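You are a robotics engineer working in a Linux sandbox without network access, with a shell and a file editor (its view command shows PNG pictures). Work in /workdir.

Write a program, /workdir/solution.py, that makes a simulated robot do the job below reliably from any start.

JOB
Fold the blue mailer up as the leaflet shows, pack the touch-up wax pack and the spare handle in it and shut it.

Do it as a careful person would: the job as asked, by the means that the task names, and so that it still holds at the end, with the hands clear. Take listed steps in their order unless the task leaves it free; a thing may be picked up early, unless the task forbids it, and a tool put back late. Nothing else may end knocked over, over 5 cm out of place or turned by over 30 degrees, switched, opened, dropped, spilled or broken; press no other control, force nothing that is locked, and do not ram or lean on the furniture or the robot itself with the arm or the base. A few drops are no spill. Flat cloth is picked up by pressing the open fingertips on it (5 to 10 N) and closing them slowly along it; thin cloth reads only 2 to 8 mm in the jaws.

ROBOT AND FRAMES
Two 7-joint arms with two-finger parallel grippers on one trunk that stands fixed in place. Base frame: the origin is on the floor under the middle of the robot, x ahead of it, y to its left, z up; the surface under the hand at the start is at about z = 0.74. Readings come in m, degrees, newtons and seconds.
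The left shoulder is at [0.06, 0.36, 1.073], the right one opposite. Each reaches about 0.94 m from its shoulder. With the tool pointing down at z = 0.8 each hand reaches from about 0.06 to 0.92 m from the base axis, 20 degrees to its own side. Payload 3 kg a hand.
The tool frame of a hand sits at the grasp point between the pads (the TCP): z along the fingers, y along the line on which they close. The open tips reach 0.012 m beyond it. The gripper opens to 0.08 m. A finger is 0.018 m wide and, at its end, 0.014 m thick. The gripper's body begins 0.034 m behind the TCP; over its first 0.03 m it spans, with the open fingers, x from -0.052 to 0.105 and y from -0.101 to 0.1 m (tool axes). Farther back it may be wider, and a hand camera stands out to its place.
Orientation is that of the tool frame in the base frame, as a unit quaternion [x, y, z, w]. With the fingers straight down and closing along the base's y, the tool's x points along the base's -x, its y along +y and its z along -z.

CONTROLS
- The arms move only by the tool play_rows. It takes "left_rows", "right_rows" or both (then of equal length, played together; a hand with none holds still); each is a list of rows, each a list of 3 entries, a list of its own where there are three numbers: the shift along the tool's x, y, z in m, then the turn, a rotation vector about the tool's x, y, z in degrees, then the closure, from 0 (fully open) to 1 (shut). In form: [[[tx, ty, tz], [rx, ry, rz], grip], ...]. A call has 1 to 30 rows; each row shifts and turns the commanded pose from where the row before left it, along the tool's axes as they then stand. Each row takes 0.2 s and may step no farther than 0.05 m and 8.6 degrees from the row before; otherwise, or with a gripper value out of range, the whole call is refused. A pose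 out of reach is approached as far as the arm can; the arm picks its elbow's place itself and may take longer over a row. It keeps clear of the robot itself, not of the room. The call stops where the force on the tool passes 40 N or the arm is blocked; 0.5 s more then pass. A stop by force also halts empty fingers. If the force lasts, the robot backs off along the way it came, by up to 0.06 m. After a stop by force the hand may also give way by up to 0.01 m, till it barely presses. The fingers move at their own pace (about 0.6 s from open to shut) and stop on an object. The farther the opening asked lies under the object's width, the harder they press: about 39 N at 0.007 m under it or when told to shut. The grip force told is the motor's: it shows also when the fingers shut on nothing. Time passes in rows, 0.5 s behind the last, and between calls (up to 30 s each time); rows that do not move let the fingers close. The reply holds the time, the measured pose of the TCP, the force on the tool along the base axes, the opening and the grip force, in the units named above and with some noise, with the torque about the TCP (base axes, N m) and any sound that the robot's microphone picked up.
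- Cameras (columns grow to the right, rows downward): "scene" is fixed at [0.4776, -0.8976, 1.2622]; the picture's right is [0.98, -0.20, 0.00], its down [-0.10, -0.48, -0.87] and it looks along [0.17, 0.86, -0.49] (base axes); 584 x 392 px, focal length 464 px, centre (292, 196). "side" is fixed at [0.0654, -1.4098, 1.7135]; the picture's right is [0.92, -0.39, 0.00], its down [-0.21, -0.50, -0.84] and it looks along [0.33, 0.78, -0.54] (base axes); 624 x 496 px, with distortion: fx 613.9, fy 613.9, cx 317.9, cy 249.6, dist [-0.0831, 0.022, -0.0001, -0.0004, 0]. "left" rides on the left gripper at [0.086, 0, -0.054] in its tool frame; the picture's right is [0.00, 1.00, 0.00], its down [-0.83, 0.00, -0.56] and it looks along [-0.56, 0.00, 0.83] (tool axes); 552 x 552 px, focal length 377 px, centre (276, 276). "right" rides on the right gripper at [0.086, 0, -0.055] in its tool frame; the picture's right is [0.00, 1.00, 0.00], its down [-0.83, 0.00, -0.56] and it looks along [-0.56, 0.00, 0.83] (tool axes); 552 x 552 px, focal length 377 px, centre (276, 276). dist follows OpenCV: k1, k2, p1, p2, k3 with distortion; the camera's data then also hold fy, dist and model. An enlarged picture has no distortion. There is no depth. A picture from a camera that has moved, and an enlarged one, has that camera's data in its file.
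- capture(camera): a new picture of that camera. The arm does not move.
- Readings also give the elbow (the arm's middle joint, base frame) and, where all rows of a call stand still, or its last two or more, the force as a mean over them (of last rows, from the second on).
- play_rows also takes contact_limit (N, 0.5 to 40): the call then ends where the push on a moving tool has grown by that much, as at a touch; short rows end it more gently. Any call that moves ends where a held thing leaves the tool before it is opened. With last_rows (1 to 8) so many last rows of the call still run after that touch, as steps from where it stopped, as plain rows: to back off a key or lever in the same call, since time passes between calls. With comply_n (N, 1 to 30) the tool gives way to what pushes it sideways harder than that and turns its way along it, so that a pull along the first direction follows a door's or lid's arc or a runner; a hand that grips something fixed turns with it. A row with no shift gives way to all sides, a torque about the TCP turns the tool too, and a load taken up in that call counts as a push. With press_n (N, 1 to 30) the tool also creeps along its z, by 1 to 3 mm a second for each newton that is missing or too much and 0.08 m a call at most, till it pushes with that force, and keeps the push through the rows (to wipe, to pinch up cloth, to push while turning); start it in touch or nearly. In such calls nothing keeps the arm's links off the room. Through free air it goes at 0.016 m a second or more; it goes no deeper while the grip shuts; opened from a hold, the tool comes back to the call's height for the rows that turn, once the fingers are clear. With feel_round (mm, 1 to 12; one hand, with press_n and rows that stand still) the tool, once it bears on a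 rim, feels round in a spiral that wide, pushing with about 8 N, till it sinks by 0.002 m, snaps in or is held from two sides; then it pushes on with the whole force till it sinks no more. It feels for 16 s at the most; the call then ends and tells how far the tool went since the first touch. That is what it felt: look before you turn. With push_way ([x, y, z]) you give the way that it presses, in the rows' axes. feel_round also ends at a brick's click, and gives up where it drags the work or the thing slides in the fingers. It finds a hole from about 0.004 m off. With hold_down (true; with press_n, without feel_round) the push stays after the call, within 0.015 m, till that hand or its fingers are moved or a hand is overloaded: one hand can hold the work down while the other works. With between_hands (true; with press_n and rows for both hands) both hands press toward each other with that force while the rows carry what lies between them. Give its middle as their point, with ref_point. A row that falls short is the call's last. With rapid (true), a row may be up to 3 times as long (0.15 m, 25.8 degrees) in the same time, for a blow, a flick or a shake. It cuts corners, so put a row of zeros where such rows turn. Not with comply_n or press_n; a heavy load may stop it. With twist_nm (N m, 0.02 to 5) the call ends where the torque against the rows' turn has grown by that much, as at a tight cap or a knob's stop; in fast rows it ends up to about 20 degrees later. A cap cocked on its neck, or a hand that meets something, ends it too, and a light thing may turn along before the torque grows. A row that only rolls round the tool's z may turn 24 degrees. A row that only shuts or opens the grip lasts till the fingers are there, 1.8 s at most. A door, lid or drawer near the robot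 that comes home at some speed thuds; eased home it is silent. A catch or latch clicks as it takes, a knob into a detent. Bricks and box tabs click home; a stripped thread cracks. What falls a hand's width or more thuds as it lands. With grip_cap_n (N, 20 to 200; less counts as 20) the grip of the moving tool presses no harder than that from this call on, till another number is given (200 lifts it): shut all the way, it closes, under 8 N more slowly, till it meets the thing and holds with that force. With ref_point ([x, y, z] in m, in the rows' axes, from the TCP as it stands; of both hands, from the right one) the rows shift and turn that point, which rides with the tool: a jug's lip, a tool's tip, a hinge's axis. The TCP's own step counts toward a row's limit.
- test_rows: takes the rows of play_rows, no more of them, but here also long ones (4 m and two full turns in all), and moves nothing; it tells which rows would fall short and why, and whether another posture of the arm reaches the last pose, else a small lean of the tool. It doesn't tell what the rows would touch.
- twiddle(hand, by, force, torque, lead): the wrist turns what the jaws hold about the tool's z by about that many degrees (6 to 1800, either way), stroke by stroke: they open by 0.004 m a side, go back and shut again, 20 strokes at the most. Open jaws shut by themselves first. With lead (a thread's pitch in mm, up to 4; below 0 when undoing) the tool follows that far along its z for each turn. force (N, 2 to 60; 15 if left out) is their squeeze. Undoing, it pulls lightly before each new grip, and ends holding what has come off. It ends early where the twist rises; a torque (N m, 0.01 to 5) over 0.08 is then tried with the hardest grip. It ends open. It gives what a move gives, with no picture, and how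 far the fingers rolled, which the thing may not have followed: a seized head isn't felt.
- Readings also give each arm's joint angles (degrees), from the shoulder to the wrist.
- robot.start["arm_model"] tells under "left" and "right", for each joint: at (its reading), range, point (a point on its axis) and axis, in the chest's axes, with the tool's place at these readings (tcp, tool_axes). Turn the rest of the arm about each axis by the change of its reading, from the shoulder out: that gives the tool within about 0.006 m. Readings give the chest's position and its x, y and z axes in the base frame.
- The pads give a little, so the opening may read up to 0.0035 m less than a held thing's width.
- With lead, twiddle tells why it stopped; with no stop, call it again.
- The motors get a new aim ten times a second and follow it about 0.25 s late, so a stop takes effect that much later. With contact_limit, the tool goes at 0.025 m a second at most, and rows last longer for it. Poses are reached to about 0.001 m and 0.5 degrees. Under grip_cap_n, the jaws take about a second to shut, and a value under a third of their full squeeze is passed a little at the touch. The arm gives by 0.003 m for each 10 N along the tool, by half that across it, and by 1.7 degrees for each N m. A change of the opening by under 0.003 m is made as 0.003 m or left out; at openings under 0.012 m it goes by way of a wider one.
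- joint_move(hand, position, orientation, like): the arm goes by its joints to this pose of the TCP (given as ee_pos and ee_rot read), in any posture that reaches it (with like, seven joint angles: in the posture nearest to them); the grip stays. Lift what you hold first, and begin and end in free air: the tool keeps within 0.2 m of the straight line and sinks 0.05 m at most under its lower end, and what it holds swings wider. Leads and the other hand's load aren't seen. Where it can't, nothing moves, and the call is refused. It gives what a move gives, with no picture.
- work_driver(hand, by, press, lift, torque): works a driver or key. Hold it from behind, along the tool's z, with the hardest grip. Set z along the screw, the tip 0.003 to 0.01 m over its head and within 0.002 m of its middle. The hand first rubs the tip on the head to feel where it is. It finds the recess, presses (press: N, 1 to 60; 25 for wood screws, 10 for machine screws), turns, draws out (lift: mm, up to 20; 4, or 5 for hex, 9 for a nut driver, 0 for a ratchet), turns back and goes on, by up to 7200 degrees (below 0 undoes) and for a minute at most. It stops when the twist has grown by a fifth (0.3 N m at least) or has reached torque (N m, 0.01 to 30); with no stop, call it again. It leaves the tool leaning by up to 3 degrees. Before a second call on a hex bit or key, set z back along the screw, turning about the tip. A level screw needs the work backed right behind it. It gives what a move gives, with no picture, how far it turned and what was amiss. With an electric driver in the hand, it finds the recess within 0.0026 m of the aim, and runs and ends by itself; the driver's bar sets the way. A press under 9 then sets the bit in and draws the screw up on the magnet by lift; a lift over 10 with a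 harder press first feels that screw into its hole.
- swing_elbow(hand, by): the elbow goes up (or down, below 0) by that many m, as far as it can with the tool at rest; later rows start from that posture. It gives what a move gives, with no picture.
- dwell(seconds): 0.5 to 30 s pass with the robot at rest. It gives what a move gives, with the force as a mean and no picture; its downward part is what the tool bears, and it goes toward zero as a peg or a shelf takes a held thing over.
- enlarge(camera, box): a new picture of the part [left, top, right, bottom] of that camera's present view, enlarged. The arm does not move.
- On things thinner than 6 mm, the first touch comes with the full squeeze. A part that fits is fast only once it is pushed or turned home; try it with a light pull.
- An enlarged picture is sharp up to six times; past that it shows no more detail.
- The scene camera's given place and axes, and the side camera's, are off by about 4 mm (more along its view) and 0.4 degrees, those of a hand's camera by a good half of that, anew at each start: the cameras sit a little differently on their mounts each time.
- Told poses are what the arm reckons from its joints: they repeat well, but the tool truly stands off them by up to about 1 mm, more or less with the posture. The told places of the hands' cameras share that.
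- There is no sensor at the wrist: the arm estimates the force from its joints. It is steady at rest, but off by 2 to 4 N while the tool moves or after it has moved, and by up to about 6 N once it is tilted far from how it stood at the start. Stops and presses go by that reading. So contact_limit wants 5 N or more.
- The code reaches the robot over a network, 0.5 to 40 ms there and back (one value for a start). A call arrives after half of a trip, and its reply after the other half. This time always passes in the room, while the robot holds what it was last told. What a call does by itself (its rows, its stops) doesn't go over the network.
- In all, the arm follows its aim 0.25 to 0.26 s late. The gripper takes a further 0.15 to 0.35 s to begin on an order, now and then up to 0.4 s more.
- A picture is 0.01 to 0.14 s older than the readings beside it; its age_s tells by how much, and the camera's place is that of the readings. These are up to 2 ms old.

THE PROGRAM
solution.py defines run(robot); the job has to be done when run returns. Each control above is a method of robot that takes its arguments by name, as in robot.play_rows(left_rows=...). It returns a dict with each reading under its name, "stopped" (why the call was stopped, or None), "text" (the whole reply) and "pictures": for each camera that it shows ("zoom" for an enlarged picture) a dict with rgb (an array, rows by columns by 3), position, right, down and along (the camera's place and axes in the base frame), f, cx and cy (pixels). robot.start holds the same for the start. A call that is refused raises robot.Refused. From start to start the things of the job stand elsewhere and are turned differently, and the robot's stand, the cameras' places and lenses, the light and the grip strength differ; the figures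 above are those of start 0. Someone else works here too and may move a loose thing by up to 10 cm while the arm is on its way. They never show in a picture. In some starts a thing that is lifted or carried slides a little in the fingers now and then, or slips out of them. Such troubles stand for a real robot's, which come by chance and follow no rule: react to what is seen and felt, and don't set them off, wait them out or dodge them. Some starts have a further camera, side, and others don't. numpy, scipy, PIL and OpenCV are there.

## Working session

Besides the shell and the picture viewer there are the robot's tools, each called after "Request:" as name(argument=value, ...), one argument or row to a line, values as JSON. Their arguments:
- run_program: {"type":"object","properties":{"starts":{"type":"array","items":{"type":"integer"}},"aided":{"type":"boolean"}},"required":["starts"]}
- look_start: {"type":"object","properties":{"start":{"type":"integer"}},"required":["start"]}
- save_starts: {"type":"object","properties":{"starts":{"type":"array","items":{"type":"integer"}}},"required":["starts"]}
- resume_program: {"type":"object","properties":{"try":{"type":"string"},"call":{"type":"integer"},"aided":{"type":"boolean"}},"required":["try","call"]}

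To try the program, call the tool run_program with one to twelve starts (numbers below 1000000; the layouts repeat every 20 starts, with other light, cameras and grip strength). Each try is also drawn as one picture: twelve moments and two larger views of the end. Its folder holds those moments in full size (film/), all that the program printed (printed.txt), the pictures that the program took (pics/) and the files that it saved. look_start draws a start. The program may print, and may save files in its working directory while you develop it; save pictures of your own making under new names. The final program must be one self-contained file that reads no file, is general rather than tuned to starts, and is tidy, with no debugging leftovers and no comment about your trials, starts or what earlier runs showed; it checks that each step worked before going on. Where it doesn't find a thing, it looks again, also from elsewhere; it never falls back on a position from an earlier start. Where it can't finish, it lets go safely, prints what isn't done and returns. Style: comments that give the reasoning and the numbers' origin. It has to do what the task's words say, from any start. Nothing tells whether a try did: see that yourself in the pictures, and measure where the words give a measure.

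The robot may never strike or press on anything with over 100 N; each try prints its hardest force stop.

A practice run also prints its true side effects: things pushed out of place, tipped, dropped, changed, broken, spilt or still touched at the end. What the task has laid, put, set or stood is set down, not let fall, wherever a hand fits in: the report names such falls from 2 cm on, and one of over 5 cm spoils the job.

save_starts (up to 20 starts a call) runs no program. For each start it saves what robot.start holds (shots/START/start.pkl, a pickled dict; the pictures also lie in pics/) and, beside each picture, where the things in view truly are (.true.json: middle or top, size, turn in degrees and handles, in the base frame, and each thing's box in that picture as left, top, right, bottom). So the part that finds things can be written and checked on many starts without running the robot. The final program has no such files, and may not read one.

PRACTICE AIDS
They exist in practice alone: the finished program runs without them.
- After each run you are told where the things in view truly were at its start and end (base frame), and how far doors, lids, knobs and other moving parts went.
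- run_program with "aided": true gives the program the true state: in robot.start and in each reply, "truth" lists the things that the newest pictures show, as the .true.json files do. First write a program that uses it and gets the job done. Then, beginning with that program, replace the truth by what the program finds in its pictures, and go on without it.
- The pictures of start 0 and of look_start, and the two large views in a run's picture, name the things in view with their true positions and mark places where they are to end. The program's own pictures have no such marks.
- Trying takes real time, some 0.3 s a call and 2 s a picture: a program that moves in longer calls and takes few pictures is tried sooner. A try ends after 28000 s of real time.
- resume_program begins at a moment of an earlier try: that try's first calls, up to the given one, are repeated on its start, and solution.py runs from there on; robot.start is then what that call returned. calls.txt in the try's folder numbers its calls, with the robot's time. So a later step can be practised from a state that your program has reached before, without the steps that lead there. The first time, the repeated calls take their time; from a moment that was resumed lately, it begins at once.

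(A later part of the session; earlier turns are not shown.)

```bash
cd /workdir; cat src/7_job.py
```

```text
# -------------------------------------------------------------------------------------------------------------- the job

class Job:
    def __init__(self, robot):
        self.robot, self.arms = robot, Arms(robot)
        self.errors = {h: np.zeros(6) for h in SIDE}    # of the hand cameras
        self.mailer = self.edge = self.top = None
        self.places = {}                                # item: its Place on the table, None while that isn't known
        self.holder = None                              # the hand that holds the mailer
        self.clamped = None                             # (x, lean) of its hold, if that is on the front wall
        self.unsure = ()                                # creases that have been worked since the last look
        self.taken = None                               # the Place of the item last picked up, and the grasp
        self.near = -1                                  # sign of x on the blank's side toward the robot
        self.latched = set()                            # signs of the sides whose tabs are in their slots

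    def locked(self, name):
        """Once a side wall's tabs are in, its three creases and the two ears inside it no longer move."""
        return name[0] in ('outer', 'top', 'inner', 'front ear', 'back ear') and name[1] in self.latched

    # ---------------------------------------------------------------------------------------------------------- looking

    def travel(self, h, pose):
        """Up to a height that clears the upright lid (225) and over to a pose, through free air."""
        arms = self.arms
        height = max(pose.p[2], TABLE + 265)
        if arms.error(h, pose)[0] < 40 and pose.p[2] == height:
            return arms.approach(h, pose)
        arms.lift_elbow(h)
        arms.approach(h, arms.raised(h, 265), pose._replace(p=vec(*pose.p[:2], height)), pose)

    def shoot(self, h):
        self.arms.wait(0.5)         # a picture is up to 0.14 s older than its readings, so let the arm come to rest
        reply = self.arms.note(self.robot.capture(camera=h))
        return View(h, {**self.arms.reading, **reply}, self.errors[h])

    def views_from(self, poses):
        for h, pose in poses.items():
            if max(self.arms.error(h, pose)) > 8:
                self.travel(h, pose)
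                self.arms.unwind(h)
        return [self.shoot(h) for h in poses]

    def lookouts(self, az=105, slant=42):
        flat = self.mailer.angles.get('back', 0) < 45
        target = self.mailer.frame.out((0, 50, 0) if flat else (0, 20, 50))
        return {h: lookout(h, target, az, slant, 500 if flat else 400) for h in SIDE if h != self.holder}

    def track(self, views, creases, search):
        """Fit the mailer from where it last was; the creases named may stand at any angle."""
        fits = []
        # While the back wall is only just begun, the lid can outweigh the rest: it lies down and tips the base up.
        back = self.mailer.angles.get('back', 0)
        for tip in (0, back) if 5 < back < 50 else (0,):
            mailer = self.mailer.bent({'base': tip})
            if search:
                mailer = best_place(mailer, views, steps(-130, 130, 13), steps(-42, 42, 6))
            spread = {name: 4 for name, angle in mailer.angles.items() if angle and not self.locked(name)}
            mailer = refine(mailer, views, {**spread, **dict.fromkeys(creases, 15)}, spans=(20, 12, 8, 5))
            for name in creases:
                mailer = best_angle(mailer, views, name, steps(-90, 93, 3) if name == 'lid' else steps(-30, 126, 3),
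                                    self.mailer.angles.get(name, 0))
            fits.append(refine(mailer, views, {**spread, **dict.fromkeys(creases, 4)}, spans=(8, 5, 4, 3)))
        return max(fits, key=lambda mailer: agreement(mailer, views))

    def look(self, *creases, thorough=False):
        """Measure the mailer with the hands that are free; if it isn't where it was, search wider and from elsewhere.
        thorough: from all three bearings together."""
        views = []
        for az, slant in ((105, 42), (140, 35), (80, 30)):
            views = (views if thorough else []) + self.views_from(self.lookouts(az, slant))
            for search in (False, True) if az == 80 or not thorough else ():
                mailer = self.track(views, (*self.unsure, *creases), search)
                if agreement(mailer, views) > 0.62:
                    self.mailer, self.unsure = mailer, ()
                    return mailer.frame
        raise Trouble('the mailer does not look as it should')

    def confirm(self, h):
        """With h about to take hold, the other hand looks again: someone may have moved the mailer meanwhile."""
        self.holder, planned = h, self.mailer.frame
        if self.look().gap(planned) > 8:
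            raise Trouble('the mailer has been moved')
        return self.mailer.frame

    def table_views(self, x):
        """Each half of the table from 450 above, the cameras at x, which is about over its near edge."""
        return self.views_from({h: lookout(h, vec(x + 120, SIDE[h] * 340, TABLE), 180, 15, 466) for h in SIDE})

    def survey(self):
        """Find the blank, calibrate the cameras on it from bearings 120 degrees apart, and map the table."""
        for x in (500, 580):
            views = self.table_views(x)
            views += self.views_from({h: lookout(h, vec(x + 130, 0, TABLE), 105, 42, 560) for h in SIDE})
            self.mailer = find_blank(views)
            if self.mailer:
                break
        else:
            raise Trouble('the blank is not to be seen')
        # Aimed halfway between the blank and the middle of the arms' reach, both cameras can get there.
        target = (self.mailer.frame.out((0, 50, 0)) + vec(600, 0, TABLE)) / 2
        views += self.views_from({h: lookout(h, target, 60, 42, 420) for h in SIDE})
        self.mailer = refine(self.mailer, views, {}, self.errors, (12, 8, 5, 4, 3, 3))
        if min(agreement(self.mailer, [view]) for view in views[2:]) < 0.7:
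            raise Trouble('the pictures of the blank do not agree')
        self.edge, self.top = find_table(views)
        self.near = -1 if abs(self.mailer.frame.yaw) < 90 else 1
        self.spot_items(views, (WAX, HANDLE))

    def spot_items(self, views, items):
        area = (MAP[..., 0] > self.edge) & (cv2.blur(self.top.astype(np.float32), (41, 41)) > 0.4)
        for item in items:
            self.places[item] = find_item(item, views, self.mailer, area)

    def locate(self, item):
        """Where an item lies: where it was last seen, or else looked for over the whole table, from two places."""
        for x in (500, 580):
            if self.places[item] is None:
                self.spot_items(self.table_views(x) + self.views_from(self.lookouts()), [item])
        if self.places[item] is None:
            raise Trouble(f'the {item} is not to be seen')
        return self.places[item]

    # ----------------------------------------------------------------------------------------------------- trying again

    def back_out(self, h):
        """Jaws open, then back along the fingers and up, or by the first other way that is free."""
        arms = self.arms
        _, R, g = arms.aim[h]
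        if arms.width(h) > g + 1.5:
            arms.grip(h, arms.width(h) + 14, grip_cap_n=200)
        arms.lift_elbow(h)
        for way in (-R[:, 2], vec(0, 0, 1), vec(0, SIDE[h], 0.3)):
            with suppress(Trouble):
                arms.move(h, Pose(arms.aim[h].p + 70 * way, R, None), step=8)
                return arms.approach(h, arms.raised(h, 265))

    def let_go(self):
        """Put back what is being carried and get the hands out of whatever they are in, the holder last."""
        arms = self.arms
        if arms.carrying:
            with suppress(Trouble):
                self.put_back(arms.carrying)
        for h in sorted(SIDE, key=lambda h: h == self.holder):
            if arms.aim[h].p[2] < TABLE + 260 and h != arms.carrying:
                self.back_out(h)
        self.holder = self.clamped = None

    def attempt(self, what, step, *args):
        """Each step looks, works, looks again and raises Trouble if it hasn't got there; it then gets another go."""
        for _ in range(5):
            try:
                return step(*args)
            except (Trouble, self.robot.Refused) as trouble:
                print(f'{what}: {trouble}')
                with suppress(Trouble, self.robot.Refused):
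                    self.let_go()
        raise Trouble(what)

    def expect(self, angles):
        """Note how creases should stand after the work that follows; the next look measures them, whatever happens."""
        self.mailer, self.unsure = self.mailer.bent(angles), tuple(angles)

    def check(self, name, least):
        self.look()
        if self.mailer.angles[name] < least:
            self.look(name, thorough=True)
        if self.mailer.angles[name] < least:
            raise Trouble(f'it stands at {self.mailer.angles[name]:.0f} degrees only')

    # -------------------------------------------------------------------------------------------------------- the items

    def pick(self, item, for_box):
        """Take an item from the table; returns the hand."""
        arms = self.arms
        lie, frame = self.locate(item)
        h = nearer_hand(frame.c)
        self.places[item] = None
        gap = np.inf
        for _ in range(5):
            at = frame.out((0, lie.grip, hang(lie)))
            R = item_axes(h, Place(lie, frame), for_box)
            if R is None:
                raise Trouble(f'the {item} is out of reach')
            grasp = Pose(at - R @ vec(*TIP), R, lie.width + 20)
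            hover = grasp._replace(p=grasp.p - 70 * R[:, 2], g=80)
            self.travel(h, hover) if arms.error(h, hover)[0] > 60 else arms.approach(h, hover)
            if gap < 4:             # two looks in a row agree
                break
            seen = find_item(item, [self.shoot(h)], self.mailer, np.linalg.norm(MAP - at[:2], axis=2) < 140)
            if seen is None:
                raise Trouble(f'the {item} is not where it was')
            if not seen.lie.grip and abs(wrap(seen.frame.yaw - frame.yaw)) > 90:       # its two ends look alike
                seen = Place(seen.lie, Frame(*seen.frame.c[:2], seen.frame.yaw + 180))
            gap = seen.frame.gap(frame) if seen.lie is lie else np.inf
            lie, frame = seen
        else:
            raise Trouble(f'the {item} does not lie still')
        arms.move(h, grasp._replace(p=grasp.p - 25 * R[:, 2]), step=12)
        arms.feel(h, grasp)
        if not arms.nip(h, lie.width, grip_cap_n=25):          # the wax pack is a light carton
            raise Trouble(f'the jaws missed the {item}')
        arms.carrying, self.taken = h, (lie, frame, grasp._replace(g=None))
        return h

    def carry_item(self, h, *poses, **options):
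        arms, lie = self.arms, self.taken[0]
        try:
            arms.move(h, *poses, **options)
        except Trouble:
            arms.wait(1)            # jaws that have lost their load need this long to shut
            raise
        finally:
            if arms.width(h) < lie.width / 2:
                arms.carrying = None
        if not arms.carrying:
            raise Trouble(f'the {lie.item} slipped out')

    def put_down(self, h, *poses):
        """Take the item the last of its way by feel, and let go of it wherever that ends."""
        arms = self.arms
        with suppress(Trouble):
            arms.feel(h, *poses)
        arms.carrying = None
        arms.grip(h, self.taken[0].width + 8, grip_cap_n=200)
        p, R, _ = arms.aim[h]
        arms.move(h, Pose(p - 45 * R[:, 2], R, None), step=10)

    def put_back(self, h):
        lie, frame, grasp = self.taken
        over_box = np.linalg.norm((self.arms.aim[h].p - self.mailer.frame.c)[:2]) < 250
        now = self.arms.raised(h, 150 if over_box else hang(lie) + 35)
        self.carry_item(h, now, grasp._replace(p=vec(*grasp.p[:2], now.p[2])),
                        grasp._replace(p=grasp.p + vec(0, 0, 20)), step=15)
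        self.put_down(h, grasp)
        self.places[lie.item] = Place(lie, frame)

    def clearance(self):
        """Map of how far each cell is from the room that the work needs: the strip in which the box is folded, with
        the low sweep of the leaning hands beside it, and the way of the flat blank to the table's edge."""
        x, y = MAP[..., 0] - self.edge, abs(MAP[..., 1])
        free = ~((y < 375) | ((x < 90) & (y < 470))).astype(bool)
        if not any(self.mailer.angles.values()):
            for part in steps(0, 1, 0.05):
                points = cells(self.mailer.frame.toward(self.station('edge'), part).out(BLANK.point))
                column, row = np.clip(points, 0, np.array(free.shape[::-1]) - 1).astype(int).T
                free[row, column] = False
        return cv2.distanceTransform(free.astype(np.uint8), cv2.DIST_L2, 3) * CELL

    def drag(self, h, at, R, way):
        """Press the shut fingertips on a thing's top at `at` and draw it along by friction. 2 mm deep makes some 7 N."""
        arms = self.arms

        def pose_at(z):
            return Pose(touch(at + vec(0, 0, z - 1.5), vec(0, 0, 1), R), R, 0)

        self.travel(h, pose_at(25))
        arms.feel(h, pose_at(2))
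        arms.move(h, pose_at(-2), step=2)
        arms.move(h, arms.aim[h]._replace(p=arms.aim[h].p + way), step=5)
        arms.move(h, arms.raised(h, 100))

    def draw_nearer(self, item):
        """Draw an item in by its nearest corner. A hand that leans 48 degrees reaches farthest: 897, by test_rows."""
        lie, frame = self.locate(item)
        h = nearer_hand(frame.c)
        piece = min(frame.out(lie.solids), key=lambda corners: min(reach(h, p) for p in corners))
        corner = min(piece, key=lambda p: reach(h, p))
        if reach(h, corner) > 897:
            raise Trouble(f'the {item} is out of reach')
        az = bearing(corner[:2] - shoulder(h))
        out = vec(cos(az), sin(az), 0)
        at = vec(*shoulder(h), piece[:, 2].max()) + out * min(reach(h, corner) + 10, 897)
        self.places[item] = None
        self.drag(h, at, hand(az, 48, az + 180), -110 * out)

    def handy(self, item, for_box=True):
        """Whether an item can be taken as packing needs it, or else at all."""
        place = self.locate(item)
        return item_axes(nearer_hand(place.frame.c), place, for_box) is not None

    def park(self, item):
        """Set an item aside, lengthwise to the robot, unless it is both handy and out of the way."""
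        if not self.handy(item, False):
            self.draw_nearer(item)
        (lie, frame), clearance = self.locate(item), self.clearance()
        if self.handy(item) and sample(clearance, cells(frame.out(lie.solids))).min() > 12:
            return
        h, bare = nearer_hand(frame.c), self.top.copy()
        for other, place in self.places.items():
< truncated lines 290-509 >
...1)), np.interp(a, (95, 150), (62, 38)))

        self.travel(h, long(start, 250))
        self.expect({'back': 86})
        arms.move(h, long(start), step=20)
        arms.move(h, *map(long, steps(start, 88, 4)))
        arms.move(h, short(88), step=20)
        arms.move(h, *map(short, steps(94, 130, 6)))
        # From here on the ears meet the side strips and the blank creeps forward: 160 asked makes about 148.
        arms.move(h, *map(short, (140, 148, 154, 160)), step=1.5)
        arms.wait(4)
        arms.move(h, *map(short, steps(154, 99, 5)), ramp(M, 1, s * 12, 80, 50, 70),
                  M.pose((s * 12, 110, 55), hand(-90, 70, 90)), M.pose((s * 12, 190, 150), hand(-90, 50, 90)))
        self.mailer = self.mailer.bent({('back ear', 1): -10, ('back ear', -1): -10})
        self.check('back', 80)
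        self.release()

    # ----------------------------------------------------------------------------------------------- leaflet, picture 3

    def fold_front_ear(self, s):
        arms, h = self.arms, HAND_AT[s]
        M, R = self.hold_wall(-s * 62, 25), hand(-90, 6, outward(s))

        def pose(a, z=41):
            return front_ear_pose(M, s, 88, a, z)

        # In from the side: straight above the ear the hand would come too near the holder's wrist.
        self.travel(h, M.pose((s * 190, -60, 170), R, 0))
        arms.approach(h, pose(-20, 85))
        arms.feel(h, pose(-20))
        self.expect({('front ear', s): 85})
        arms.move(h, *map(pose, steps(-10, 156, 10)))
        arms.wait(3)
        arms.move(h, *map(pose, steps(140, 60, 20)), pose(60, 95), M.pose((s * 190, -50, 170), R))
        self.check(('front ear', s), 68)

    def fold_back_ear(self, s):
        arms, h = self.arms, HAND_AT[s]
        M, out = self.hold_wall(-s * 62, 25), outward(s)
        R = hand(out + 180, 62, out)

        def pose(a):
            return back_ear_pose(M, s, self.mailer.angles['back'], a)

        self.travel(h, M.pose((s * 190, 30, 90), R, 78))
        self.expect({('back ear', s): 85})
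        arms.move(h, M.pose((s * 190, 45, 55), R), pose(-42), step=15)
        arms.move(h, *map(pose, [*steps(-35, 70, 7), *steps(75, 115, 5), *steps(120, 156, 9)]))
        arms.wait(3)
        arms.move(h, *[pose(a)._replace(g=0) for a in (140, 125, 110)], M.pose((s * 170, 25, 60), R),
                  M.pose((s * 230, 0, 160), hand(out + 180, 30, out)))
        self.check(('back ear', s), 68)

    # ------------------------------------------------------------------------------------------------- pictures 4 and 5

    def raise_side(self, s):
        """The holder lifts the box by 22 mm, the other hand gets under the side strip and creases the outer wall."""
        arms, h = self.arms, HAND_AT[s]
        M, out = self.hold_wall(-s * 62, 25), outward(s)
        held = arms.aim[self.holder]

        def pose(x, z):
            return M.pose((s * x, -20, z), hand(out + 180, 38, out), 0, (-9, 0, 12))

        self.travel(h, pose(255, 25))
        arms.feel(h, pose(255, 2))
        arms.move(self.holder, held._replace(p=held.p + vec(0, 0, 22)), step=8)
        arms.move(h, pose(210, 2), step=8)
        arms.move(self.holder, held, step=8)
        self.expect({('outer', s): 36})
        arms.move(h, *[side_ramp(M, s, a, np.interp(a, (10, 60), (50, 44)), np.interp(a, (5, 60), (38, 58)))
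                       for a in steps(8, 76, 4)])
        arms.wait(2)
        arms.move(h, *[side_ramp(M, s, a, 44, 55) for a in steps(70, 30, 8)], side_ramp(M, s, 26, 85, 50))
        self.check(('outer', s), 22)
        arms.clicks = 0

    def nudge_back(self, s):
        """Under 84 degrees the back wall lifts its ear's corner into the way of the side wall's top.
        A push on the wing, by the open hand's rear finger, leaves it at the upper end of its play."""
        arms, h, M = self.arms, HAND_AT[s], self.mailer.frame

        def pose(x, y):
            return M.pose((s * x, y, 122), hand(outward(s) + 180, 60, outward(s)), 78)

        self.travel(h, pose(230, 20))
        arms.move(h, pose(160, 56), pose(120, 56))
        arms.move(h, pose(120, 4), step=10)
        arms.move(h, pose(120, 45), step=5)
        arms.move(h, pose(170, 45), pose(230, 0))

    def roll_over(self, s):
        """Take the side strip, from wherever it stands, to where both its walls are between the jaws, 13 apart."""
        arms, h, M = self.arms, HAND_AT[s], self.mailer.frame
        total = sum(self.mailer.angles.get((name, s), 0) for name in ('outer', 'top', 'inner'))
        if total < 110:
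            total = min(total, 80) - 8
            self.travel(h, side_roll(M, s, total, 0, 85))
        else:
            total = min(total - 15, 235)
            astride = side_roll(M, s, total, 70)
            self.travel(h, astride._replace(p=astride.p + vec(0, 0, 70)))
            arms.feel(h, astride)
        self.mailer = self.mailer.bent({('top', s): 56})
        self.expect({('outer', s): 82, ('inner', s): 65})           # what it springs back to if it is let go
        way = (*range(0, 89, 4), *range(90, 180, 6), *range(180, 247, 3))
        arms.move(h, *[side_roll(M, s, a) for a in way if a >= total])
        arms.move(h, *[pinch_pose(M, s, *pose) for pose in
                       ((28, -12, 31.5), (24, -12, 31.3), (20, -12, 31), (16, -11, 30.5), (13, -5, 28))], step=1)
        arms.move(h, pinch_pose(M, s, 13, 0, 24), step=1.5)

    def roll_side(self, s):
        """The tabs end up standing on the floor beside their slots. Only the shut jaws get them right over these, but
        then the walls are clamped too tightly to slide. So the palm presses on the wall's top while the jaws shut and
        open again."""
        arms, h = self.arms, HAND_AT[s]
        M = self.hold_wall(-s * 62, 25)
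        if not arms.clicks:
            if not self.latched:
                self.nudge_back(s)
            self.roll_over(s)
            # The palm is 46 above the fingertips and meets the top, which is 66 high till the tabs are in, at z = 20.
            arms.move(h, pinch_pose(M, s, 13, 0, 17), step=1.5)
            for _ in range(3):
                if not arms.clicks:
                    arms.grip(h, 0)
                    arms.bear(h, 24)
                    arms.wait(2)
                    arms.grip(h, 14)
                    arms.move(h, arms.aim[h]._replace(p=arms.aim[h].p + vec(0, 0, 1)))
            if arms.clicks:
                arms.bear(h, 18)    # the top still slopes by 10 degrees; this lays it flat
            arms.move(h, pinch_pose(M, s, 14, 0, 26), step=4)
            arms.grip(h, 40)
            arms.move(h, arms.raised(h, 150))
        if not arms.clicks:
            raise Trouble('the tabs did not click')
        self.latched.add(s)
        self.mailer, self.unsure = self.mailer.bent({('outer', s): 89.5, ('top', s): 88, ('inner', s): 91, 'back': 88,
                                                     ('front ear', s): 89, ('back ear', s): 89}), ()
        self.look()

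    # ----------------------------------------------------------------------------------------------- leaflet, picture 6

    def fold_wing(self, s, x, lean):
        """x and lean are the holder's."""
        arms, h = self.arms, HAND_AT[s]
        M, out = self.hold_wall(x, lean), outward(s)
        R = hand(out + 180, 68, out)

        def pose(a):
            return wing_pose(M, s, self.mailer.angles['back'], self.mailer.angles['lid'], a)

        self.travel(h, M.pose((s * 190, 95, 100), R, 0))
        self.expect({('wing', s): 92})
        arms.move(h, pose(-25), step=15)
        arms.move(h, *map(pose, steps(-15, 145, 8)))
        arms.move(h, *map(pose, (152, 158, 164)), step=2)
        arms.wait(3)
        arms.move(h, *map(pose, steps(155, 75, 10)), M.pose((s * 170, 10, 110), R),
                  M.pose((s * 230, 0, 170), hand(out + 180, 30, out)))
        self.check(('wing', s), 84)

    def fold_tuck(self):
        """Keep the tuck flap upright while the lid swings back: that creases the flap, and the lid stays some
        60 degrees open, which a hand needs to get down to the box."""
        arms, h = self.arms, 'right'
        M = self.hold_wall(-22, 12)
        start = self.mailer.angles['lid']

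        def pose(lid, height=42, g=None):
            return tuck_pose(M, 1, self.mailer.angles['back'], lid, height, g)

        self.travel(h, pose(start, 90, 50))
        arms.feel(h, pose(start))
        if not arms.nip(h, 3):
            raise Trouble('the jaws missed the tuck flap')
        self.expect({'lid': -61, 'tuck': 60})
        arms.move(h, *map(pose, steps(start, -108, 4)))
        arms.wait(3)
        arms.move(h, *map(pose, steps(-104, -60, 4)))
        arms.grip(h, 40)
        arms.move(h, pose(-60, 110))
        self.release()
        self.look()
        if self.mailer.angles['lid'] > -45 or self.mailer.angles['tuck'] < 40:
            raise Trouble('the lid has sprung back')

    # ---------------------------------------------------------------------------------------------------------- packing

    def packed(self, item, h):
        M = self.mailer.frame
        return in_box(item, *self.views_from({h: lookout(h, M.out((0, 0, 10)), 90, 18, 340)}), M)

    def tip_back(self):
        """Lift the box's front till what is in it slides to the back, out of the tuck flap's way."""
        self.hold_wall(-22, 12)
        way = [clamp_pose(self.mailer.bent({'base': a}), *self.clamped) for a in steps(0, 44, 4)]
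        self.arms.move(self.holder, *way)
        self.arms.wait(1)
        self.arms.move(self.holder, *way[::-1])
        self.release()

    def pack(self, item):
        """Lay an item lengthwise in the box. The hand's body, 46 above the fingertips, comes to rest between the front
        wall and the lid, and gets lowest when it leans 8 degrees to the front."""
        arms = self.arms
        self.look()
        if self.places[item] is None and self.packed(item, 'left'):
            return self.tip_back()  # it left the jaws over the box, and may lie anywhere in it
        if not self.handy(item):
            self.park(item)
        h = self.pick(item, True)
        M, s, lie = self.mailer.frame, -SIDE[h], self.taken[0]
        low = hang(lie) + 25

        def pose(x, z, y=lie.way[0][0]):
            return M.pose((x, y, z), hand(outward(s), 8, -90))

        # The item stays low till the box has been measured again and only the wall is left to cross.
        # At 120 the hand clears the wing.
        self.carry_item(h, arms.raised(h, low + 5), pose(s * 290, low), step=20)
        self.holder = h
        M = self.look()
        self.holder = None
        self.carry_item(h, pose(s * 260, low), pose(s * 190, 120), pose(0, 120), pose(0, 85), step=20)
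        arms.settle(h)
        self.put_down(h, *[pose(0, z, y) for y, z in lie.way])
        if not self.packed(item, h):
            raise Trouble('it is not to be seen in the box')

    # ----------------------------------------------------------------------------------------------- leaflet, picture 7

    def hold_side(self, s):
        h, M = HAND_AT[s], self.mailer.frame
        self.travel(h, wall_top_pose(M, s, 90))
        self.confirm(h)
        self.arms.press(h, lambda z: wall_top_pose(M, s, 64 + z), 17)
        return self.look()

    def shut(self):
        arms, h, s = self.arms, 'right', 1
        self.look('tuck')
        M = self.hold_side(-s)
        start = self.mailer.angles['lid']
        if start < 0:
            self.travel(h, M.pose((s * 140, *on_lid(start - 16, 10, 15)), hand(outward(s) + 180, 62, outward(s)), 0))
            self.expect({'lid': 17})
            arms.move(h, lid_push_pose(M, s, start - 8, 10), step=15)
            arms.move(h, *[lid_push_pose(M, s, a) for a in steps(start - 2, 66, 6)])
            arms.wait(2)
            arms.move(h, *[lid_push_pose(M, s, a) for a in steps(60, -4, 8)],
                      M.pose((s * 170, 90, 190), hand(outward(s) + 180, 62, outward(s))))
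            M = self.look()
            start = self.mailer.angles['lid']

        def open_hand(a):
            rear = on_lid(a, np.interp(a, (0, 30), (18, 22)), 2)
            return astride_pose(M, s, rear, np.interp(a, (-30, 20), (0, -20)), 80)

        def pressing(a):
            return astride_pose(M, s, on_lid(a, np.interp(a, (72, 90), (35, 28))), np.interp(a, (72, 84), (16, 0)), 46)

        self.travel(h, open_hand(min(start - 8, 40)))
        self.mailer = self.mailer.bent({'tuck': 89, ('wing', 1): 92, ('wing', -1): 92})
        self.expect({'lid': 90})
        arms.move(h, *map(open_hand, steps(min(start - 8, 40), 45, 5)))
        arms.move(h, vee_pose(M, s, 45, 50, 26, 40), step=4)
        # At 115 degrees the flap's end is 95 from the lid's crease and passes inside the front wall, 106 from it.
        arms.move(h, *[vee_pose(M, s, 45, t, 26, np.interp(t, (50, 115), (40, 36))) for t in steps(55, 115, 5)])
        arms.move(h, *[vee_pose(M, s, a, np.interp(a, (62, 72), (115, 108)), np.interp(a, (45, 72), (26, 35)),
                                np.interp(a, (45, 72), (36, 22))) for a in steps(48, 72, 3)])
        arms.move(h, *map(pressing, steps(74, 93, 2)))
        arms.wait(2)
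        arms.move(h, arms.raised(h, 110), step=4)
        self.release()
        # Only the tuck flap, inside the front wall, holds the lid down against its crease. A gap shows best from
        # behind, where the lid's front edge stands out against the table.
        middle = self.look().out((0, 0, 50))
        self.mailer = self.track(self.views_from({h: lookout(h, middle, 62, 52, 340) for h in SIDE}), ['lid'], False)
        if self.mailer.angles['lid'] < 86:
            raise Trouble(f"it stands at {self.mailer.angles['lid']:.0f} degrees only")

    def plan(self):
        """The steps in their order, as (what, step, arguments...)."""
        yield 'finding the blank', self.survey
        for item in (WAX, HANDLE):
            yield f'setting the {item} aside', self.park, item
        yield 'folding the front wall', self.fold_front
        yield 'starting the back wall', self.lift_back
        yield 'folding the back wall', self.fold_back
        yield 'turning the box to the robot', self.bring, 'square'
        for s in (-1, 1):
            yield f'folding the {HAND_AT[s]} front ear', self.fold_front_ear, s
            yield f'folding the {HAND_AT[s]} back ear', self.fold_back_ear, s
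        for s in (1, -1):           # side by side: an outer wall stays up only once its own tabs are in
            yield f'raising the {HAND_AT[s]} side wall', self.raise_side, s
            yield f'rolling the {HAND_AT[s]} side wall in', self.roll_side, s
        yield 'folding the left wing', self.fold_wing, -1, 62, 25
        yield 'folding the right wing', self.fold_wing, 1, -22, 12
        yield 'folding the tuck flap', self.fold_tuck
        for item in (WAX, HANDLE):
            yield f'packing the {item}', self.pack, item
        yield 'shutting the lid', self.shut
```

```bash
cd /workdir; sed -n 285,512p src/7_job.py
```

```text
        (lie, frame), clearance = self.locate(item), self.clearance()
        if self.handy(item) and sample(clearance, cells(frame.out(lie.solids))).min() > 12:
            return
        h, bare = nearer_hand(frame.c), self.top.copy()
        for other, place in self.places.items():
            if place is not None and other != item:
                bare &= np.linalg.norm(MAP - place.frame.c[:2], axis=2) > 100
        bare |= (np.linalg.norm(MAP - frame.c[:2], axis=2) < 70) & (MAP[..., 0] > self.edge + 30)
        fits = cv2.erode((bare & (clearance > 15)).astype(np.uint8), np.ones((51, 15), np.uint8)) > 0
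        fits &= (np.linalg.norm(MAP - shoulder(h), axis=2) < 730) & (MAP[..., 1] * SIDE[h] > 0)
        if not fits.any():
            raise Trouble(f'there is no room to set the {item} aside')
        # Nearest to where it lies, but rather inward than out toward the table's end.
        cost = np.linalg.norm(MAP - frame.c[:2], axis=2) + 2 * abs(MAP[..., 1])
        spot = MAP.reshape(-1, 2)[np.where(fits, cost, np.inf).argmin()]
        h = self.pick(item, False)
        lie, frame, (p, R, _) = self.taken
        turn = wrap(2 * -frame.yaw) / 2
        if not -45 < SIDE[h] * (attitude(h, R)[0] + turn) < 245:
            turn -= 180 * np.sign(turn)
        goal = Frame(*spot, frame.yaw + turn)
        down = Pose(goal.c + rz(turn) @ (p - frame.c) + vec(0, 0, 1), rz(turn) @ R, None)
        # It travels 25 mm up: clear of the card and of the other item, and no harm is done if it slips.
        above = down._replace(p=down.p + vec(0, 0, 25))
        self.carry_item(h, Pose(p + vec(0, 0, 25), R, None), above, step=15)
        self.put_down(h, down)
        self.places[item] = Place(lie, goal)

    # ------------------------------------------------------------------------------------------------ moving the mailer

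    def station(self, name):
        """The three places of work. 'edge': the blank's long sides run along the table's edge, so that one end of the
        front wall and a corner of the tuck flap overhang it. 'inland': the near side strip is on the table far enough
        to be pressed on. 'square': the front wall faces the robot, and each hand has one side."""
        s = self.near
        if name == 'square':
            return Frame(np.clip(self.edge + 150, 600, 640), 0, -90)
        if name == 'edge':
            return Frame(self.edge + 35, s * 60, 90 + s * 87)
        # Inland the far strip's end gets as far as the leaflet may stand, so take a place where it lies on bare table.
        end = block(-s * steps(180, 231, CELL), steps(-57, 57, CELL), (0,))
        return max((Frame(self.edge + 203, s * y, 90 + s * 80) for y in (100, 70, 40, 10, -20)),
                   key=lambda M: round(sample(self.top.astype(np.float32), cells(M.out(end))).mean(), 2))

    def slide_blank(self, goal):
        """One stretch of the flat blank's way."""
        arms, M = self.arms, self.mailer.frame
        plan = plan_cage(M, goal)
        if plan is None:
            return self.drag_blank(goal)
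        corners, goal = plan
        middle = M.toward(goal, 0.5).yaw
        az = {h: min((0, 90, 180, 270), key=lambda a: abs(wrap(middle + a - SIDE[h] * 120))) for h in SIDE}

        def poses(frame, gap, z):
            return {h: cage_pose(frame, corners[h], az[h], gap, z) for h in SIDE}

        arms.move_together(poses(M, 8, 280))
        arms.move_together(poses(M, 8, 70))
        for h in SIDE:
            arms.settle(h)
        # Both cameras now see the blank from close by; it may have been moved while the hands were on their way.
        views = [self.shoot(h) for h in SIDE]
        seen = refine(self.mailer, views, {}, spans=(8, 5))
        if agreement(seen, views) < 0.35 or seen.frame.gap(M) > 8:
            raise Trouble('the mailer has been moved')
        arms.move_together(poses(M, 8, 20), step=15)
        # The tips glide 0.8 from the card's edges and nearly halfway up them: a tip that touches the table sticks.
        arms.move_together(poses(M, 8, 1.4), step=5, contact_limit=10)
        arms.move_together(poses(M, 0.8, 1.4), step=3)
        count = int(np.ceil(max(abs(wrap(goal.yaw - M.yaw)) / 3, np.linalg.norm(goal.c - M.c) / 10)))
        way = [poses(M.toward(goal, k / count), 0.8, 1.4) for k in range(1, count + 1)]
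        arms.play({h: [pose[h] for pose in way] for h in SIDE})
        self.mailer.frame = goal
        arms.move_together(poses(goal, 6, 1.4), step=3)
        arms.move_together(poses(goal, 6, 265))

    def drag_blank(self, goal):
        """Where no pair of corners is in reach, one hand draws the blank nearer; it follows by about 0.7."""
        M = self.mailer.frame
        at = M.out((0, 45, 3))
        h = nearer_hand(at)
        R = grasp_axes(h, at, [180])
        if R is None:
            raise Trouble('the blank is out of reach')
        way = (goal.c - M.c) * min(1, 90 / np.linalg.norm(goal.c - M.c))
        self.drag(h, at, R, way)
        self.mailer.frame = Frame(*(M.c + 0.7 * way)[:2], M.yaw)

    def clamp(self, x, lean, upright=True):
        """Hold the box by its front wall at x; upright: stand the wall up at 88 degrees, as the side walls need it."""
        arms, h = self.arms, HAND_AT[np.sign(x)]
        self.travel(h, clamp_lane(self.mailer, x, lean, 110))
        planned = self.mailer           # measured by both cameras, and so better than what one of them sees now
        self.confirm(h)
        self.mailer = planned
        arms.move(h, clamp_lane(self.mailer, x, lean, 85))
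        arms.feel(h, clamp_lane(self.mailer, x, lean, 47), clamp_pose(self.mailer, x, lean))
        self.clamped = x, lean
        if not arms.nip(h, 3):
            raise Trouble('the jaws missed the front wall')
        if upright:
            self.mailer = self.mailer.bent({'front': 88})
            arms.move(h, clamp_pose(self.mailer, x, lean), turn=4)

    def release(self):
        arms, h = self.arms, self.holder
        if self.clamped:
            lane = [clamp_lane(self.mailer, *self.clamped, z) for z in (47, 150)]
            arms.grip(h, lane[0].g)
            arms.move(h, *lane, step=20)
        elif h:
            arms.move(h, arms.raised(h, 150), step=20)
        self.holder = self.clamped = None

    def hold_wall(self, x, lean):
        """Make sure that the front wall is clamped at x, and measure the box as it is held."""
        if not self.clamped or self.clamped[0] != x:
            self.release()
            self.look('front')
            self.clamp(x, lean)
        return self.look()

    def bring(self, name):
        """Take the mailer to a station: caged while it is flat, and by the front wall once that stands."""
        goal = self.station(name)
        for _ in range(6):
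            M = self.look()
            if M.gap(goal, 270) < 11:           # the tuck flap's corner is 270 out and has 14 to spare at the edge
                return M
            if self.mailer.angles.get('front', 0) < 45:
                self.slide_blank(goal)
                continue
            # Pads that lie square to the wall cling to it when they open, so the hand leans: away from its shoulder,
            # which keeps the wrist bent, unless the reach asks for the other way.
            self.clamp(-35 * self.near, -10 if name == 'square' or goal.c[0] > 715 else 10, upright=False)
            idle = OTHER[self.holder]
            self.travel(idle, lookout(idle, vec(goal.c[0], SIDE[idle] * 100, TABLE), 105, 42, 420))
            count = int(np.ceil(max(abs(wrap(goal.yaw - M.yaw)) / 5, np.linalg.norm(goal.c - M.c) / 15)))
            way = [Mailer(M.toward(goal, k / count), self.mailer.angles) for k in range(1, count + 1)]
            self.arms.play({self.holder: [clamp_pose(mailer, *self.clamped, g=0) for mailer in way]})
            self.mailer = way[-1]
            self.release()
        raise Trouble('the mailer does not get to its place')

    def press_on(self, h, at, R, g, force):
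        """Hold the flat card down with the open fingertips; the other hand then measures it as it is held."""
        M = self.mailer.frame

        def pose_at(z):
            return M.pose((*at, 3 + 9 * np.sqrt(max(0, 1 - R[2, 2] ** 2)) + z), R, g)

        self.travel(h, pose_at(25 + 100 * sin(self.mailer.angles['base'])))
        self.confirm(h)
        self.arms.press(h, pose_at, force)
        return self.confirm(h)

    # ----------------------------------------------------------------------------------------------- leaflet, picture 2

    def get_under(self, h, sy, x, outside, under):
        """Beyond the table's edge, dip the fingertips 9 below the top and slide them under the overhanging card."""
        M = self.mailer.frame

        def pose(y, z):
            return M.pose((x, y, z), hand(-90 * sy, 38, 90 * sy), 0, (9, 0, 12))

        if max(pose(y, 0).p[0] for y in (outside, under)) > self.edge - 22:
            raise Trouble('the card does not overhang enough')
        self.travel(h, pose(outside, 25))
        self.arms.feel(h, pose(outside, -9), pose(under, -9))

    def fold_front(self):
        arms, s = self.arms, self.near
        h = HAND_AT[-s]
        self.bring('edge')
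        # Pressed behind its middle, the base would tip up about its back crease. 27 off centre, one fingertip is
        # over the table's edge no more and the other not yet on the slots.
        M = self.press_on(OTHER[h], (-s * 27, -12), hand(-90, 40, 90), 80, 16)
        self.get_under(h, -1, s * 78, -135, -108)

        def pose(a):
            return ramp(M, -1, s * np.interp(a, (25, 70), (78, 25)), a, np.interp(a, (0, 60), (53, 48)),
                        np.interp(a, (0, 25, 110), (38, 50, 58)))

        self.expect({'front': 76})
        arms.move(h, *map(pose, [*steps(-8, 70, 3), *steps(76, 136, 6)]))
        arms.wait(3)
        arms.move(h, *map(pose, steps(130, 58, 8)))
        arms.move(h, arms.raised(h, 120))
        self.release()
        self.check('front', 60)

    def lift_back(self):
        """Start the back wall's crease from the tuck flap's corner, the only part of that end that overhangs.
        It stays some 20 degrees up, enough to get under it again away from the edge."""
        arms, s = self.arms, self.near
        h = HAND_AT[s]
        self.bring('edge')
        M = self.press_on(OTHER[h], (-s * 27, -12), hand(-90, 8, -90), 80, 17)
        self.get_under(h, 1, s * 58, 295, 266)

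        def pose(a, radius=None):
            return ramp(M, 1, s * 58, a, radius or np.interp(a, (0, 60), (210, 190)),
                        np.interp(a, (0, 8, 90), (38, 45, 60)))

        self.mailer = self.mailer.bent({'lid': 4})
        self.expect({'back': 19})
        arms.move(h, *map(pose, [*steps(0, 10, 2), *steps(12, 64, 4), *steps(56, 16, 8)]), pose(16, 250))
        arms.move(h, arms.raised(h, 200))
        self.check('back', 12)
        self.release()

    def fold_back(self):
        """The lid swings right over the base here, so the holder presses on the near side strip instead."""
        arms, s = self.arms, self.near
        h = HAND_AT[s]
        self.bring('inland')
        M = self.press_on(OTHER[h], (s * 193, 0), hand(outward(s)), 70, 27)
        start = min(16, self.mailer.angles['back'] - 8)

        def long(a, radius=None):
            return ramp(M, 1, s * 35, a, radius or np.interp(a, (20, 60), (203, 190)), np.interp(a, (8, 90), (45, 60)))

        def short(a):
            return ramp(M, 1, s * 12, a, np.interp(a, (100, 150), (54, 51)), np.interp(a, (95, 150), (62, 38)))

        self.travel(h, long(start, 250))
        self.expect({'back': 86})
```

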